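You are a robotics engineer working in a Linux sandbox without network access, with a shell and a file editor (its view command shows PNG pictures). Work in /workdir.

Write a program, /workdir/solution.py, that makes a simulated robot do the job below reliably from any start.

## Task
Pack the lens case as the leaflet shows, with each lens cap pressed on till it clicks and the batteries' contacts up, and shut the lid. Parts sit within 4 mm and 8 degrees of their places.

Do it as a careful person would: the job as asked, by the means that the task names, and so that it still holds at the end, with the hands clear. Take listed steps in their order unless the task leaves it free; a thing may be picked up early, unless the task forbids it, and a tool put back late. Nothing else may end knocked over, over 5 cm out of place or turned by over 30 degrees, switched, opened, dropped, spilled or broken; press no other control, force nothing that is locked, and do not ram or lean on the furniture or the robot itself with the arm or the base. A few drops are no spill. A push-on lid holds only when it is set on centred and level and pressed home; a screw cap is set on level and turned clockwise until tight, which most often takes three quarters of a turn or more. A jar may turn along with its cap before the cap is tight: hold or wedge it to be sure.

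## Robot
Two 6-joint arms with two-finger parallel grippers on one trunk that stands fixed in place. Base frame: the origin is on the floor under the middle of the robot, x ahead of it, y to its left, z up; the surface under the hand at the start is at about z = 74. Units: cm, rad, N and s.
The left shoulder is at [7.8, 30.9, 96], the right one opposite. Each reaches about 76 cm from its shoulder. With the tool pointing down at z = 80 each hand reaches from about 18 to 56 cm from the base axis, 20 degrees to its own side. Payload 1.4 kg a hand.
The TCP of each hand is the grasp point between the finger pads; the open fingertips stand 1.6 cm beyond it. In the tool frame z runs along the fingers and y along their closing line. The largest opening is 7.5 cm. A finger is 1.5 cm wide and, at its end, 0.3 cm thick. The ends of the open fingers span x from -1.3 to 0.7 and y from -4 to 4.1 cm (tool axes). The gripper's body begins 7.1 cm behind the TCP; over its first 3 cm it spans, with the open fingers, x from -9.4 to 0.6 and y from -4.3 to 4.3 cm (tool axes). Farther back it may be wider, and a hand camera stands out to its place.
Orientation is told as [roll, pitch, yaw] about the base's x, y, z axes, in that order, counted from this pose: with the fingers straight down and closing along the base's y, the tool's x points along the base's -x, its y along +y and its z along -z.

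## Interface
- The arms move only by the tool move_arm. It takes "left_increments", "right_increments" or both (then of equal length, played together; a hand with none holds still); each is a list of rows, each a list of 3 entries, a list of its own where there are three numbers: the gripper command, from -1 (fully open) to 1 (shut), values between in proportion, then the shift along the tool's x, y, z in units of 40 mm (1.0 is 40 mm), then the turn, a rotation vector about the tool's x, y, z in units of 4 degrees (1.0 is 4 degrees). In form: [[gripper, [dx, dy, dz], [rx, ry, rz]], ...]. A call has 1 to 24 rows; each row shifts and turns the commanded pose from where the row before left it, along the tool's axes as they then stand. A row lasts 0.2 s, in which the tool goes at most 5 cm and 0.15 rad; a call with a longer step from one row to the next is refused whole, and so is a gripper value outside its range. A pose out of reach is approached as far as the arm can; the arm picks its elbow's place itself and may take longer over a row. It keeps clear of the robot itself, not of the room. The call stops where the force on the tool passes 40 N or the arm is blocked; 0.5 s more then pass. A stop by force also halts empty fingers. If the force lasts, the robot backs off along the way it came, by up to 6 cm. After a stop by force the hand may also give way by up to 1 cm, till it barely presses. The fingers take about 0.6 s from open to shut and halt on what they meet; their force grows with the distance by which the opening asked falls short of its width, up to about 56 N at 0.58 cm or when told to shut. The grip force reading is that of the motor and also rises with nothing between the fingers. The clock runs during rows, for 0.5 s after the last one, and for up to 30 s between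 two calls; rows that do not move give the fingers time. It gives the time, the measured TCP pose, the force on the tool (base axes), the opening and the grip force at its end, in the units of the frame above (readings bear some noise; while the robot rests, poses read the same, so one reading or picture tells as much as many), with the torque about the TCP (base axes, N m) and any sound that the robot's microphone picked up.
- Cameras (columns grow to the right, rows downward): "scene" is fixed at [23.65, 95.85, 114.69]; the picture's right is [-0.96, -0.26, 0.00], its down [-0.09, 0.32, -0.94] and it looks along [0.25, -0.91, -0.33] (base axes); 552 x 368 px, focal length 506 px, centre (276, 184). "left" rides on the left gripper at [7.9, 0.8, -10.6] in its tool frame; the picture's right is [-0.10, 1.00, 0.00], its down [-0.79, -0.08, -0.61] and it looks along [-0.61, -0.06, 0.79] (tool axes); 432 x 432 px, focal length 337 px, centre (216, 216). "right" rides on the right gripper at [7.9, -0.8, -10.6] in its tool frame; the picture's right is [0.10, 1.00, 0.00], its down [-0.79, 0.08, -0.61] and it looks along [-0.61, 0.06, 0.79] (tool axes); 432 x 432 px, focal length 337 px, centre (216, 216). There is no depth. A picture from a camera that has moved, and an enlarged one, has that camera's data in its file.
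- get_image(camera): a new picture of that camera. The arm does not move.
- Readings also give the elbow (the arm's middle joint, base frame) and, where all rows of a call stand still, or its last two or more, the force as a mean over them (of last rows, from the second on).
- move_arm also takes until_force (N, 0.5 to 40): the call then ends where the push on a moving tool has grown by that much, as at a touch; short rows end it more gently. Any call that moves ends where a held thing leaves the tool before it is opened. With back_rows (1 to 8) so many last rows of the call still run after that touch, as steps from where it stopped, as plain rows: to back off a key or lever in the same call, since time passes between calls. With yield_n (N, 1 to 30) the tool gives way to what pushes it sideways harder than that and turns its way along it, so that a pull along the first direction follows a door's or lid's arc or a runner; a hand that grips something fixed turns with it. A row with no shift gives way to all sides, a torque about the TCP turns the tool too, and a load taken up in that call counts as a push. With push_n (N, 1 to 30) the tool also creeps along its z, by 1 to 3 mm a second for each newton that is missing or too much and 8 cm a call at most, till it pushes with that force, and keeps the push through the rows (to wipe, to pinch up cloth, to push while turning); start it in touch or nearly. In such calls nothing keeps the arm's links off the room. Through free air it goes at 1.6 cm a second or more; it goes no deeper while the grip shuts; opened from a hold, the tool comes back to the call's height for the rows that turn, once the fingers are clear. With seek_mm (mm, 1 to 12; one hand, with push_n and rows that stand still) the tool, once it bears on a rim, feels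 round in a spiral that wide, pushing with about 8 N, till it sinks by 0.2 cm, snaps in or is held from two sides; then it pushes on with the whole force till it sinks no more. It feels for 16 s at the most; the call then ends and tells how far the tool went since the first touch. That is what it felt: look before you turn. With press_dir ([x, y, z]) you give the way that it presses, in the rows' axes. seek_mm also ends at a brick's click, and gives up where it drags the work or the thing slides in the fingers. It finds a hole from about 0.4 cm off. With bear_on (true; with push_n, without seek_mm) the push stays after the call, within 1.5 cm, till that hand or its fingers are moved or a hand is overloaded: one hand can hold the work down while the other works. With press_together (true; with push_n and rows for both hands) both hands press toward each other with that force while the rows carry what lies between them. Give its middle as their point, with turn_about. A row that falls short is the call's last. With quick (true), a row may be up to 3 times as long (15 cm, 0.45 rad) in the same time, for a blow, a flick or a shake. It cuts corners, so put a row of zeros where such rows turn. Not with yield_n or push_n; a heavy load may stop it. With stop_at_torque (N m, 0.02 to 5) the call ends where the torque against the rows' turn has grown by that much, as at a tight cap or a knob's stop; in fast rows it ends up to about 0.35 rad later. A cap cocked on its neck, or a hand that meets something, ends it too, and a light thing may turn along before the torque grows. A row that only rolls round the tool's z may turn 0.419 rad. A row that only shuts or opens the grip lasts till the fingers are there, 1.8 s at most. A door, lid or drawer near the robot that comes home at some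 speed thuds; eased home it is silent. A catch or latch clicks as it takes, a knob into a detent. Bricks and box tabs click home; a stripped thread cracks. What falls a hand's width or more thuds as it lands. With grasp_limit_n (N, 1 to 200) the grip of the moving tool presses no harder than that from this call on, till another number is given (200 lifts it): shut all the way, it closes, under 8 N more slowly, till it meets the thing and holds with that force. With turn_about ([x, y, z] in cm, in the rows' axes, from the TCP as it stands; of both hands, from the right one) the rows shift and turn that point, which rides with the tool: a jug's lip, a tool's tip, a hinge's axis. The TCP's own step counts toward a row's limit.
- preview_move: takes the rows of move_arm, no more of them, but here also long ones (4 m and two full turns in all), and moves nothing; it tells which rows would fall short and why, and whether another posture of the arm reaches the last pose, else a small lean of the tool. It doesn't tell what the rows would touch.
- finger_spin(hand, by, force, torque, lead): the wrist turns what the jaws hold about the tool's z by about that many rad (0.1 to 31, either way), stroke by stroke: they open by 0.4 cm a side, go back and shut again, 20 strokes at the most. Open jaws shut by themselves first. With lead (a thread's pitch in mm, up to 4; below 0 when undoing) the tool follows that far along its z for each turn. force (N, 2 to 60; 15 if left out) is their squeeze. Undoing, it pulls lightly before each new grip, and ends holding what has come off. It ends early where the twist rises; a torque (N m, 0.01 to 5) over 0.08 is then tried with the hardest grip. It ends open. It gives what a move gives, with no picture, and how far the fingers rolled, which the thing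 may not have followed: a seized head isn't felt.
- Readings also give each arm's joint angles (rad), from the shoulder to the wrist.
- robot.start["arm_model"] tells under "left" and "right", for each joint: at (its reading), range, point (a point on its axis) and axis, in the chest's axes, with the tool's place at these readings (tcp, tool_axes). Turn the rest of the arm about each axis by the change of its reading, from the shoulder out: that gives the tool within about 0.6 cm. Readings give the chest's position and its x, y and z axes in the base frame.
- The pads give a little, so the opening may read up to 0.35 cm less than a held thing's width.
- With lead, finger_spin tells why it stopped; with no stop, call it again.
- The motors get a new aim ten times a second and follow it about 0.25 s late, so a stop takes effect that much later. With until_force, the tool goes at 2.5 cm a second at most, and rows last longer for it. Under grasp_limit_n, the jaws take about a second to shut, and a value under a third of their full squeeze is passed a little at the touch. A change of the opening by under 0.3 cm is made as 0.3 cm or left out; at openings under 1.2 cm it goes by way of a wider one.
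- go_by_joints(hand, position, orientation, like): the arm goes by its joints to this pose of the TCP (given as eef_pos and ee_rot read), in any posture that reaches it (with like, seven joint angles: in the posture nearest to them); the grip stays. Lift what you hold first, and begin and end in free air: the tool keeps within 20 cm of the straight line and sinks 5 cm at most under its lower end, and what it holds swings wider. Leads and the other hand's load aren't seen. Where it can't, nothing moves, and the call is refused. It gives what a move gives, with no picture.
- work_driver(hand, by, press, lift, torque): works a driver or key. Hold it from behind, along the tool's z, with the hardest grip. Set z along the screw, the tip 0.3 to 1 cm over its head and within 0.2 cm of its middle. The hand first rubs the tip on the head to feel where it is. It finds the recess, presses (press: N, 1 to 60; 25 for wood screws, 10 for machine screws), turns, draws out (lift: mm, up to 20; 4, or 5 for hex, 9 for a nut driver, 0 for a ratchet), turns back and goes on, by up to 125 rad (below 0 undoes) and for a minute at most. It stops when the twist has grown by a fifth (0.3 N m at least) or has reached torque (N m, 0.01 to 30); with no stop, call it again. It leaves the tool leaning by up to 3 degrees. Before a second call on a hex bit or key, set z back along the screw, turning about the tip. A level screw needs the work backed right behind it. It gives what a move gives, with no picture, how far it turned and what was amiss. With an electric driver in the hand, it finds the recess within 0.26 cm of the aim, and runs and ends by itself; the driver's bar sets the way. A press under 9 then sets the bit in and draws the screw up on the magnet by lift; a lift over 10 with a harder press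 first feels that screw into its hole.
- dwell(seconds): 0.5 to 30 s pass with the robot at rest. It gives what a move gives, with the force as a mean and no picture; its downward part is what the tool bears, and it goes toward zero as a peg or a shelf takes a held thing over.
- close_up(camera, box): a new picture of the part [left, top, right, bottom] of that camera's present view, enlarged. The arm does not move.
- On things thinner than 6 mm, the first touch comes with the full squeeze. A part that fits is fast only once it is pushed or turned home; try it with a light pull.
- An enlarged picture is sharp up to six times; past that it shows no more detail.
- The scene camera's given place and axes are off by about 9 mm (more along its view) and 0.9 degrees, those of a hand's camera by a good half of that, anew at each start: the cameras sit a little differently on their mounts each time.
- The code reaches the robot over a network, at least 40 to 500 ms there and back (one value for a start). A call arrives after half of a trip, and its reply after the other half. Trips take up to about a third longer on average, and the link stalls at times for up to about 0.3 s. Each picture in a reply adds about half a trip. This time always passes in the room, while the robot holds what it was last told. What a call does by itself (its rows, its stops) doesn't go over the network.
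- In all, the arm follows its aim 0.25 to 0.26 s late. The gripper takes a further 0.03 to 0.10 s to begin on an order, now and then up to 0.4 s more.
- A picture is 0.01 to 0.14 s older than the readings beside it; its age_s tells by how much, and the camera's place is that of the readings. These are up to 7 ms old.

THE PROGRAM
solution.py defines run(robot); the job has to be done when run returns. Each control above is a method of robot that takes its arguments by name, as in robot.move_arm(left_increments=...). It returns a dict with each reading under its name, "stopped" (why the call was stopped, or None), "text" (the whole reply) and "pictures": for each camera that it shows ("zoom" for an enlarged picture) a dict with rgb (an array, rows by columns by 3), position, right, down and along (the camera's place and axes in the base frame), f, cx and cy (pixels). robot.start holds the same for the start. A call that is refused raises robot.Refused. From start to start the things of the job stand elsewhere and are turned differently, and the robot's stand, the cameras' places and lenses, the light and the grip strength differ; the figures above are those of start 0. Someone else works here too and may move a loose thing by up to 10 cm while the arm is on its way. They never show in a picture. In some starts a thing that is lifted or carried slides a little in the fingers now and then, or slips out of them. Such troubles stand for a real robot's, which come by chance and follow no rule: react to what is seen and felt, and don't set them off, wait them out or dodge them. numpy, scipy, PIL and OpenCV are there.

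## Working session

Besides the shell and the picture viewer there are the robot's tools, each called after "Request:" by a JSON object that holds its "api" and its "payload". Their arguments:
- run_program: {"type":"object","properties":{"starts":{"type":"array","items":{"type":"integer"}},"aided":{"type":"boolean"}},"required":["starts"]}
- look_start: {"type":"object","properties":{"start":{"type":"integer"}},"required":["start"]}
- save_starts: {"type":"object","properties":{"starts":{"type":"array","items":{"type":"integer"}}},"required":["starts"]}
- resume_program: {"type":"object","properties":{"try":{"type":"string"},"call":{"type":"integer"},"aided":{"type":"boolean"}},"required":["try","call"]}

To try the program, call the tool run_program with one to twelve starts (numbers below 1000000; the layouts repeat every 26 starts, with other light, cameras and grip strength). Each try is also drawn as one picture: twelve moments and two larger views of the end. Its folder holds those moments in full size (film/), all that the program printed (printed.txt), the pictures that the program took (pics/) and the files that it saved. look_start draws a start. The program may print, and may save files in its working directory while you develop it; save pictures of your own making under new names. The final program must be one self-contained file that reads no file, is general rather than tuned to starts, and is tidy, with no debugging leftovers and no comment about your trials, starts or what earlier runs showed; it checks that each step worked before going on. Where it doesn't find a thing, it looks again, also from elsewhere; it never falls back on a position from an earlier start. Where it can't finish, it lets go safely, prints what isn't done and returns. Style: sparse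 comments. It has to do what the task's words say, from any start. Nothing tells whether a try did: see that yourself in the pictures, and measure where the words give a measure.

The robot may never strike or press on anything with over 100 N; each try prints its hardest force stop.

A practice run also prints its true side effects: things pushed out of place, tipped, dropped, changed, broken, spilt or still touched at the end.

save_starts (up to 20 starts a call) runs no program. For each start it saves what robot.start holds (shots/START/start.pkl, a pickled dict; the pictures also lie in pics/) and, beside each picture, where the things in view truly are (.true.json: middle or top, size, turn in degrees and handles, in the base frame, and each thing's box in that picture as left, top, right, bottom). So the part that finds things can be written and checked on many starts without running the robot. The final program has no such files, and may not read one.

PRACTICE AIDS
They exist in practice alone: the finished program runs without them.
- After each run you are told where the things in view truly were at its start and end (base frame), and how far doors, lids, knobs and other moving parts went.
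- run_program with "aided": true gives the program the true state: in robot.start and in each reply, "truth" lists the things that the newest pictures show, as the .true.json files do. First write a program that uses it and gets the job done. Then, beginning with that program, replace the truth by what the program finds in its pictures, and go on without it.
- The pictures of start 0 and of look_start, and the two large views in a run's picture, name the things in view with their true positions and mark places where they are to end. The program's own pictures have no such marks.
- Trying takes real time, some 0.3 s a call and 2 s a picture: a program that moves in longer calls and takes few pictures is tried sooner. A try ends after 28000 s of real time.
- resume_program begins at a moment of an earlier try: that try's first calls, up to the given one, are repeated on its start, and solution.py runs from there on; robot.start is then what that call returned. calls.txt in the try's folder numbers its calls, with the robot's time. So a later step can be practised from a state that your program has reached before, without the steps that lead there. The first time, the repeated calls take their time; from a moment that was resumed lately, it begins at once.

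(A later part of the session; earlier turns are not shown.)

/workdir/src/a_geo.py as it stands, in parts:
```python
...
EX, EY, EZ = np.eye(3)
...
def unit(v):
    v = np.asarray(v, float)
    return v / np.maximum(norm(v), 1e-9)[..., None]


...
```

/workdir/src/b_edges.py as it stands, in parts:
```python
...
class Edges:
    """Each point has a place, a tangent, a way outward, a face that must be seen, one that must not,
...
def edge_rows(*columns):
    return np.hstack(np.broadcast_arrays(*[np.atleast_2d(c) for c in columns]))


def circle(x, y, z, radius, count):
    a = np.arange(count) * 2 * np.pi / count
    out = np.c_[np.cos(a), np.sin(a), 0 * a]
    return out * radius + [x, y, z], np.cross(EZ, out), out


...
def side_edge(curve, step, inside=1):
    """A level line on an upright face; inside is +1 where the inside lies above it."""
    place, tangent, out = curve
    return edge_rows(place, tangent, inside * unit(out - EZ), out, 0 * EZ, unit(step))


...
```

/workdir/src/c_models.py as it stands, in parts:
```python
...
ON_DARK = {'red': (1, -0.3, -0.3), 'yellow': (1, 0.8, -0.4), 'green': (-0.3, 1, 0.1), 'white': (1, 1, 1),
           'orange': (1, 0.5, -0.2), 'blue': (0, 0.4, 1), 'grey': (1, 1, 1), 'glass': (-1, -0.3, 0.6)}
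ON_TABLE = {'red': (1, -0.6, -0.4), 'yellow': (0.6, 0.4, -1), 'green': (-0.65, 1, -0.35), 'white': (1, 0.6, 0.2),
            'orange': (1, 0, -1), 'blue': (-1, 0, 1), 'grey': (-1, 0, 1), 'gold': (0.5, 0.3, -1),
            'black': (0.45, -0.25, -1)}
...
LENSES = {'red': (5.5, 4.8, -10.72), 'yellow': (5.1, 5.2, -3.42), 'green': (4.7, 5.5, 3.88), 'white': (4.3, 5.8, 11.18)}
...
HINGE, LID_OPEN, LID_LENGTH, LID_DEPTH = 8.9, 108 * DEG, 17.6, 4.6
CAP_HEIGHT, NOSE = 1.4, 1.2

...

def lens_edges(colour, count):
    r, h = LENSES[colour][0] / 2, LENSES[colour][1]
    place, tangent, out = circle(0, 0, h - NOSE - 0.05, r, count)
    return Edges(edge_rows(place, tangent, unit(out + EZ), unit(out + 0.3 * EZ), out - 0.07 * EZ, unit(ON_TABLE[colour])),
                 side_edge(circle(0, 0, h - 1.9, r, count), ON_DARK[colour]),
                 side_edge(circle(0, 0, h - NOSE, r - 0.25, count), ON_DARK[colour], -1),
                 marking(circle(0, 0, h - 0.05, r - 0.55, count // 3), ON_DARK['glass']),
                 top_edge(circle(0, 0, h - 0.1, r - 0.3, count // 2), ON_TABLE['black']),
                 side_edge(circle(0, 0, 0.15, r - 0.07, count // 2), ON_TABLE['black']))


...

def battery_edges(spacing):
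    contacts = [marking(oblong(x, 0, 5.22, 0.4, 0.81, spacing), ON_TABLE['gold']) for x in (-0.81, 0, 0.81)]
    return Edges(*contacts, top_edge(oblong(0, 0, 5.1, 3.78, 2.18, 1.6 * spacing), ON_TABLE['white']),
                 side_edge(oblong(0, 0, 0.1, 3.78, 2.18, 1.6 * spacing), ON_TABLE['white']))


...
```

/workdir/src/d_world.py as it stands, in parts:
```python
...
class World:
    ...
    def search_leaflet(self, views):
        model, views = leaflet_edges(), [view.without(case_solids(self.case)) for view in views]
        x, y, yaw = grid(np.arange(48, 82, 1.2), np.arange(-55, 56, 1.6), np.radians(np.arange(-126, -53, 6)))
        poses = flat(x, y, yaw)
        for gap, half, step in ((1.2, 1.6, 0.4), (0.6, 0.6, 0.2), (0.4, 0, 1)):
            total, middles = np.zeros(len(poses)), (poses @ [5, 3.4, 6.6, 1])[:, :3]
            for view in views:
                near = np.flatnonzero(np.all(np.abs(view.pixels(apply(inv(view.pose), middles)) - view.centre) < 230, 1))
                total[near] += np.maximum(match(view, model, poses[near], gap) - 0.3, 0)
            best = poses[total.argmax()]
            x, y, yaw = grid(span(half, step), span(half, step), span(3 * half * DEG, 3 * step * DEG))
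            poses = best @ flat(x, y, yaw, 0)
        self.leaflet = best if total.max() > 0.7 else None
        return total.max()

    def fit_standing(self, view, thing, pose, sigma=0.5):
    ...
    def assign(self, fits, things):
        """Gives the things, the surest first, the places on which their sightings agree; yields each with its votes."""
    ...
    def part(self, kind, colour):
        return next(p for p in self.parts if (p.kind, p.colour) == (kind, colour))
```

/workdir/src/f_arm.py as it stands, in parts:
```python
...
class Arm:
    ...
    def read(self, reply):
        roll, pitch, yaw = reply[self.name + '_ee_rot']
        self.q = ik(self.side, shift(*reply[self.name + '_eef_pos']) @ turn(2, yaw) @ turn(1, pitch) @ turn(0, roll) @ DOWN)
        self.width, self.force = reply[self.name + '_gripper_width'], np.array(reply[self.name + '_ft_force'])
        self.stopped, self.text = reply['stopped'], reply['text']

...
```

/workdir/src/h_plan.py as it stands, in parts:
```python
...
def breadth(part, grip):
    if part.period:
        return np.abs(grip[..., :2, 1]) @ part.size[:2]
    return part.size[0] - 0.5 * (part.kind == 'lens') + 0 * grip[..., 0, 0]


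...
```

View /workdir/view/a.png

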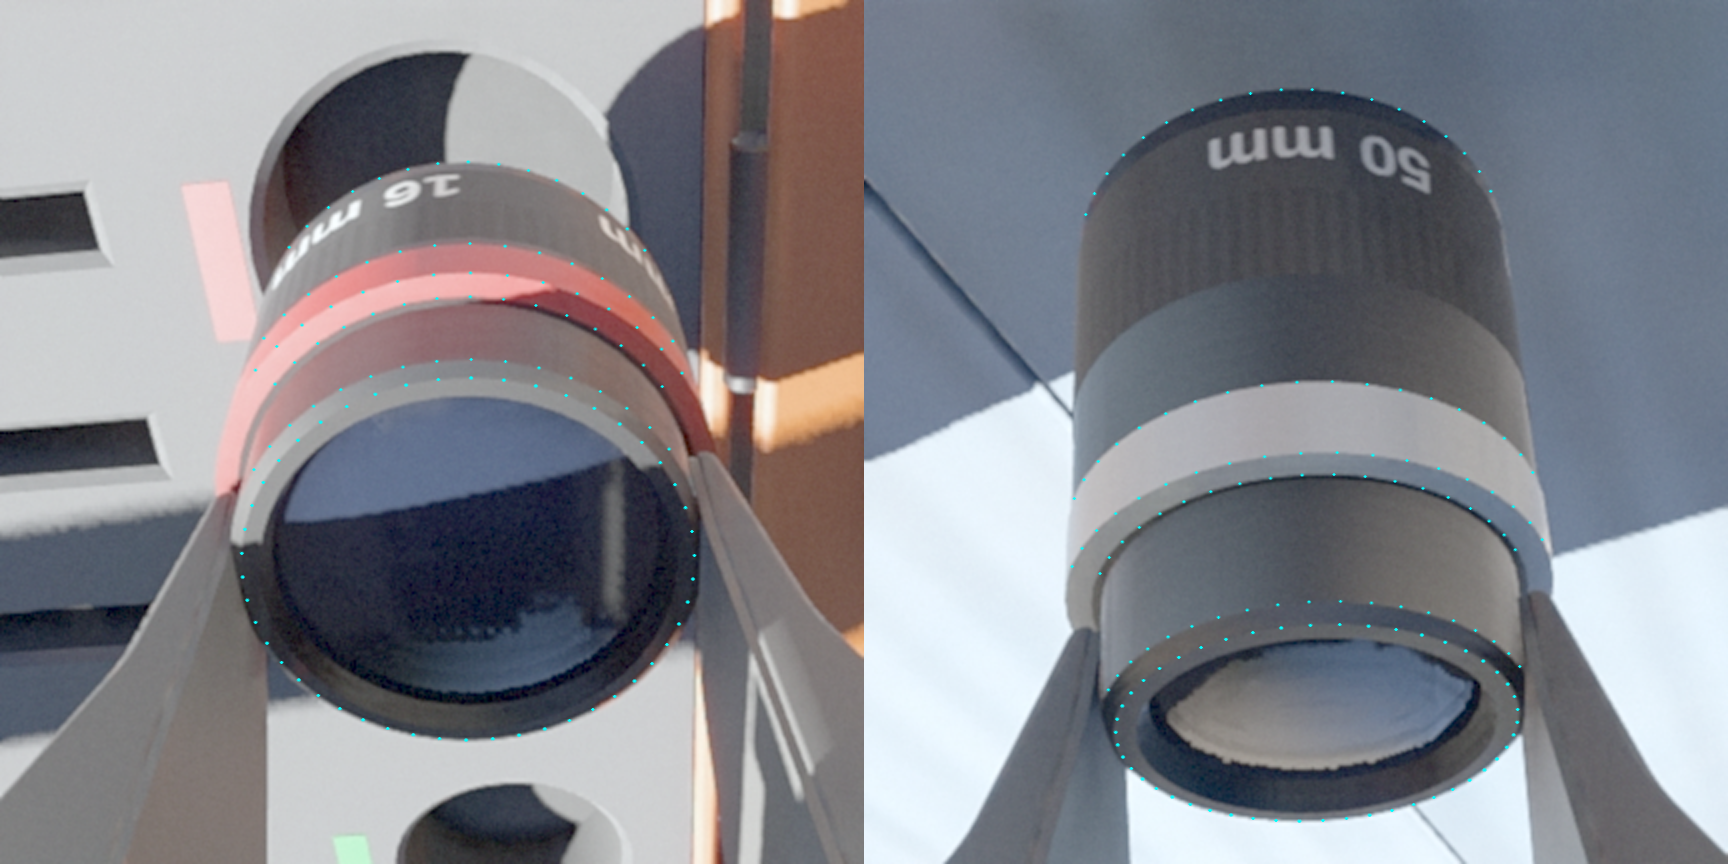

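```bash
cd /workdir && python - <<'E'
s=open('src/c_models.py').read()
a=s.index('def lens_edges');b=s.index('def battery_edges')
s=s[:a]+'''def bevelled_top(radius, height, count, step):
    """The outline of a round top with a bevelled edge: either of the bevel's rims, as the view has it."""
    place, tangent, out = circle(0, 0, height, radius, count)
    bevel = unit(out + EZ)
    return (edge_rows(place - 0.12 * EZ, tangent, bevel, bevel, out, unit(step)),
            edge_rows(place - 0.12 * out, tangent, bevel, EZ, bevel - 0.07 * EZ, unit(step)))


def lens_edges(colour, count):
    r, h = LENSES[colour][0] / 2, LENSES[colour][1]
    place, tangent, out = circle(0, 0, h - 1.29, r, count)
    return Edges(edge_rows(place, tangent, unit(out + EZ), unit(out + 0.3 * EZ), out - 0.07 * EZ, unit(ON_TABLE[colour])),
                 side_edge(circle(0, 0, h - 2, r, count), ON_DARK[colour]),
                 side_edge(circle(0, 0, h - 1.27, r - 0.24, count), ON_DARK[colour], -1),
                 side_edge(circle(0, 0, 0.36, r - 0.02, count // 2), ON_TABLE['black']),
                 *bevelled_top(r - 0.33, h, count // 2, ON_TABLE['black']))


def cap_edges(colour, count):
    r = LENSES[colour][0] / 2
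    return Edges(*bevelled_top(r, CAP_HEIGHT, count, ON_TABLE[colour]), side_edge(circle(0, 0, 0, r, count), ON_TABLE[colour]))


'''+s[b:]
s=s.replace(", 'grey': (1, 1, 1), 'glass': (-1, -0.3, 0.6)}",", 'grey': (1, 1, 1)}").replace("CAP_HEIGHT, NOSE = 1.4, 1.2","CAP_HEIGHT, CAP_DEPTH = 1.4, 1.1")
open('src/c_models.py','w').write(s)
s=open('src/d_world.py').read()
s=s.replace("        return total.max()\n","")
open('src/d_world.py','w').write(s)
s=open('src/h_plan.py').read()
s=s.replace("part.size[0] - 0.5 * (part.kind == 'lens')","part.size[0] - 0.62 * (part.kind == 'lens')")
open('src/h_plan.py','w').write(s)
E
grep -n "NOSE\|1 < self.size" src/*.py | cut -c1-150; cat dev/tparts.py dev/par.sh; ls /tmp/cal*.pkl | wc -l
```

```text
src/c_models.py:180:        rows = [k for k in fit.index if self.kind == 'cap' or 1 < self.size[2] - model.place[k, 2] < 2]
src/i_hands.py:13:        return shift(x, WELL_Y, (height - NOSE) * (part.kind == 'cap') - DEPTH)
src/i_hands.py:68:        return fit.world @ shift(z=lens.size[2] - NOSE)
src/i_hands.py:72:        depth = NOSE if part.kind == 'cap' else DEPTH
from lib import *
for s in map(int,sys.argv[1:]):
    if survey_log(s) is None: continue
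    w,V,T=calibrated(s);t0=time.process_time();w.search_leaflet(V)
    things=[p for p in w.parts if p.kind!='filter']+[w.rack]
    F=sum([w.sightings(v,things) for v in V],[]);w.assign(F,things);out=[];es=[]
    for t in w.parts+[w.rack]:
        if tname(t) not in T: out.append(f'{t.name}:notruth({t.pose is not None})');continue
        if t.pose is None: out.append(f'{t.name}:MISSING');continue
        e=min(norm(x[:2,3]-t.pose[:2,3]) for x in T[tname(t)]);es.append(e)
        if e>1 or getattr(t,'votes',1)<0.5: out.append(f'{t.name}:e{e:.1f} v{getattr(t,"votes",1):.2f}')
    false=[(round(float(f.merit),2),f.thing.name) for f in F if tname(f.thing) in T and min(norm(x[:2,3]-f.world[:2,3]) for x in T[tname(f.thing)])>1.5]
    print(s,'t%.0f'%(time.process_time()-t0),w.leaflet is not None,'e%.2f'%np.median(es),out,sorted(false)[-2:],np.round(getattr(w,'warmth',0),1),flush=True)
export OMP_NUM_THREADS=1 OPENBLAS_NUM_THREADS=1
s=$1; shift; a=(); b=(); i=0; for x in "$@"; do if (( i%2 )); then b+=($x); else a+=($x); fi; i=$((i+1)); done
python $s "${a[@]}" > /tmp/o1 2>&1 & python $s "${b[@]}" > /tmp/o2 2>&1; wait; cat /tmp/o1 /tmp/o2
24
```

```bash
cd /workdir && sed -i 's/1 < self.size\[2\] - model.place\[k, 2\] < 2\]/1 < self.size[2] - model.place[k, 2] < 2.1]/' src/c_models.py && sed -i 's/NOSE/CAP_DEPTH/g' src/i_hands.py && cd dev && python - <<'E'
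s=open('tparts.py').read()
s=s.replace("w.assign(F,things);","[setattr(t,'votes',v) for t,v in w.assign(F,things)];").replace(",np.round(getattr(w,'warmth',0),1)","").replace("out.append(f'{t.name}:notruth({t.pose is not None})');continue","continue")
open('tparts.py','w').write(s)
E
bash par.sh tparts.py $(seq 0 25) | sort -n | cut -c1-230
```

```text
0 t25 True e0.25 ['yellow cap:MISSING'] [(0.34, 'rack'), (0.36, 'rack')]
1 t26 True e0.23 ['white lens:MISSING'] [(0.37, 'white cap'), (0.44, 'rack')]
2 t29 True e0.28 [] [(0.37, 'white cap'), (0.5, 'rack')]
3 t30 True e0.39 [] [(0.42, 'rack'), (0.46, 'rack')]
4 t27 True e0.20 [] [(0.35, 'white cap'), (0.41, 'rack')]
5 t25 True e0.19 [] [(0.39, 'white cap'), (0.41, 'white cap')]
6 t30 True e0.36 ['red cap:e0.4 v0.30'] [(0.46, 'white cap'), (0.51, 'white lens')]
7 t28 True e0.37 ['red lens:MISSING', 'orange filter:e1.3 v1.00', 'blue filter:e1.2 v1.00', 'grey filter:e1.3 v1.00', 'rack:e1.3 v2.91'] [(0.5, 'rack'), (0.52, 'rack')]
8 t25 True e0.18 ['red lens:e0.2 v0.43'] [(0.44, 'white cap'), (0.45, 'rack')]
9 t24 True e0.11 [] [(0.45, 'rack'), (0.48, 'yellow lens')]
10 t20 True e0.21 ['yellow cap:e0.3 v0.26'] [(0.36, 'red lens'), (0.5, 'rack')]
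11 t22 True e0.15 ['yellow lens:e0.2 v0.25', 'green cap:e0.2 v0.43'] [(0.45, 'white cap'), (0.51, 'white cap')]
12 t25 True e0.17 ['green lens:MISSING'] [(0.44, 'rack'), (0.55, 'rack')]
13 t23 True e0.25 ['white cap:e34.3 v0.26'] [(0.44, 'white cap'), (0.53, 'white cap')]
14 t23 True e0.10 ['red lens:e0.3 v0.34'] [(0.51, 'red lens'), (0.58, 'rack')]
15 t30 True e0.16 [] [(0.51, 'red lens'), (0.52, 'rack')]
16 t24 True e0.21 ['red lens:e0.3 v0.34', 'green lens:e0.2 v0.42'] [(0.42, 'yellow cap'), (0.55, 'rack')]
17 t26 True e0.21 [] [(0.4, 'white cap'), (0.5, 'white cap')]
18 t26 True e0.21 [] [(0.55, 'rack'), (0.68, 'white cap')]
19 t21 False e0.22 ['white cap:e31.9 v0.11', 'rack:e0.2 v0.21'] [(0.39, 'white cap'), (0.4, 'yellow lens')]
20 t28 True e0.22 [] [(0.52, 'white cap'), (0.6, 'white cap')]
21 t28 True e0.30 ['white cap:MISSING'] [(0.36, 'rack'), (0.36, 'white cap')]
23 t26 False e0.90 ['red lens:e1.5 v0.26', 'yellow lens:e2.7 v0.85', 'green lens:e3.0 v1.24', 'white lens:e0.2 v0.27', 'orange filter:e2.9 v1.00', 'blue filter:e2.7 v1.00', 'grey filter:e2.7 v1.00', 'rack:e2.7 v0.13'] [(0.71, 'gre
24 t22 True e0.17 ['yellow lens:e0.2 v0.13'] [(0.44, 'white cap'), (0.44, 'white cap')]
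```

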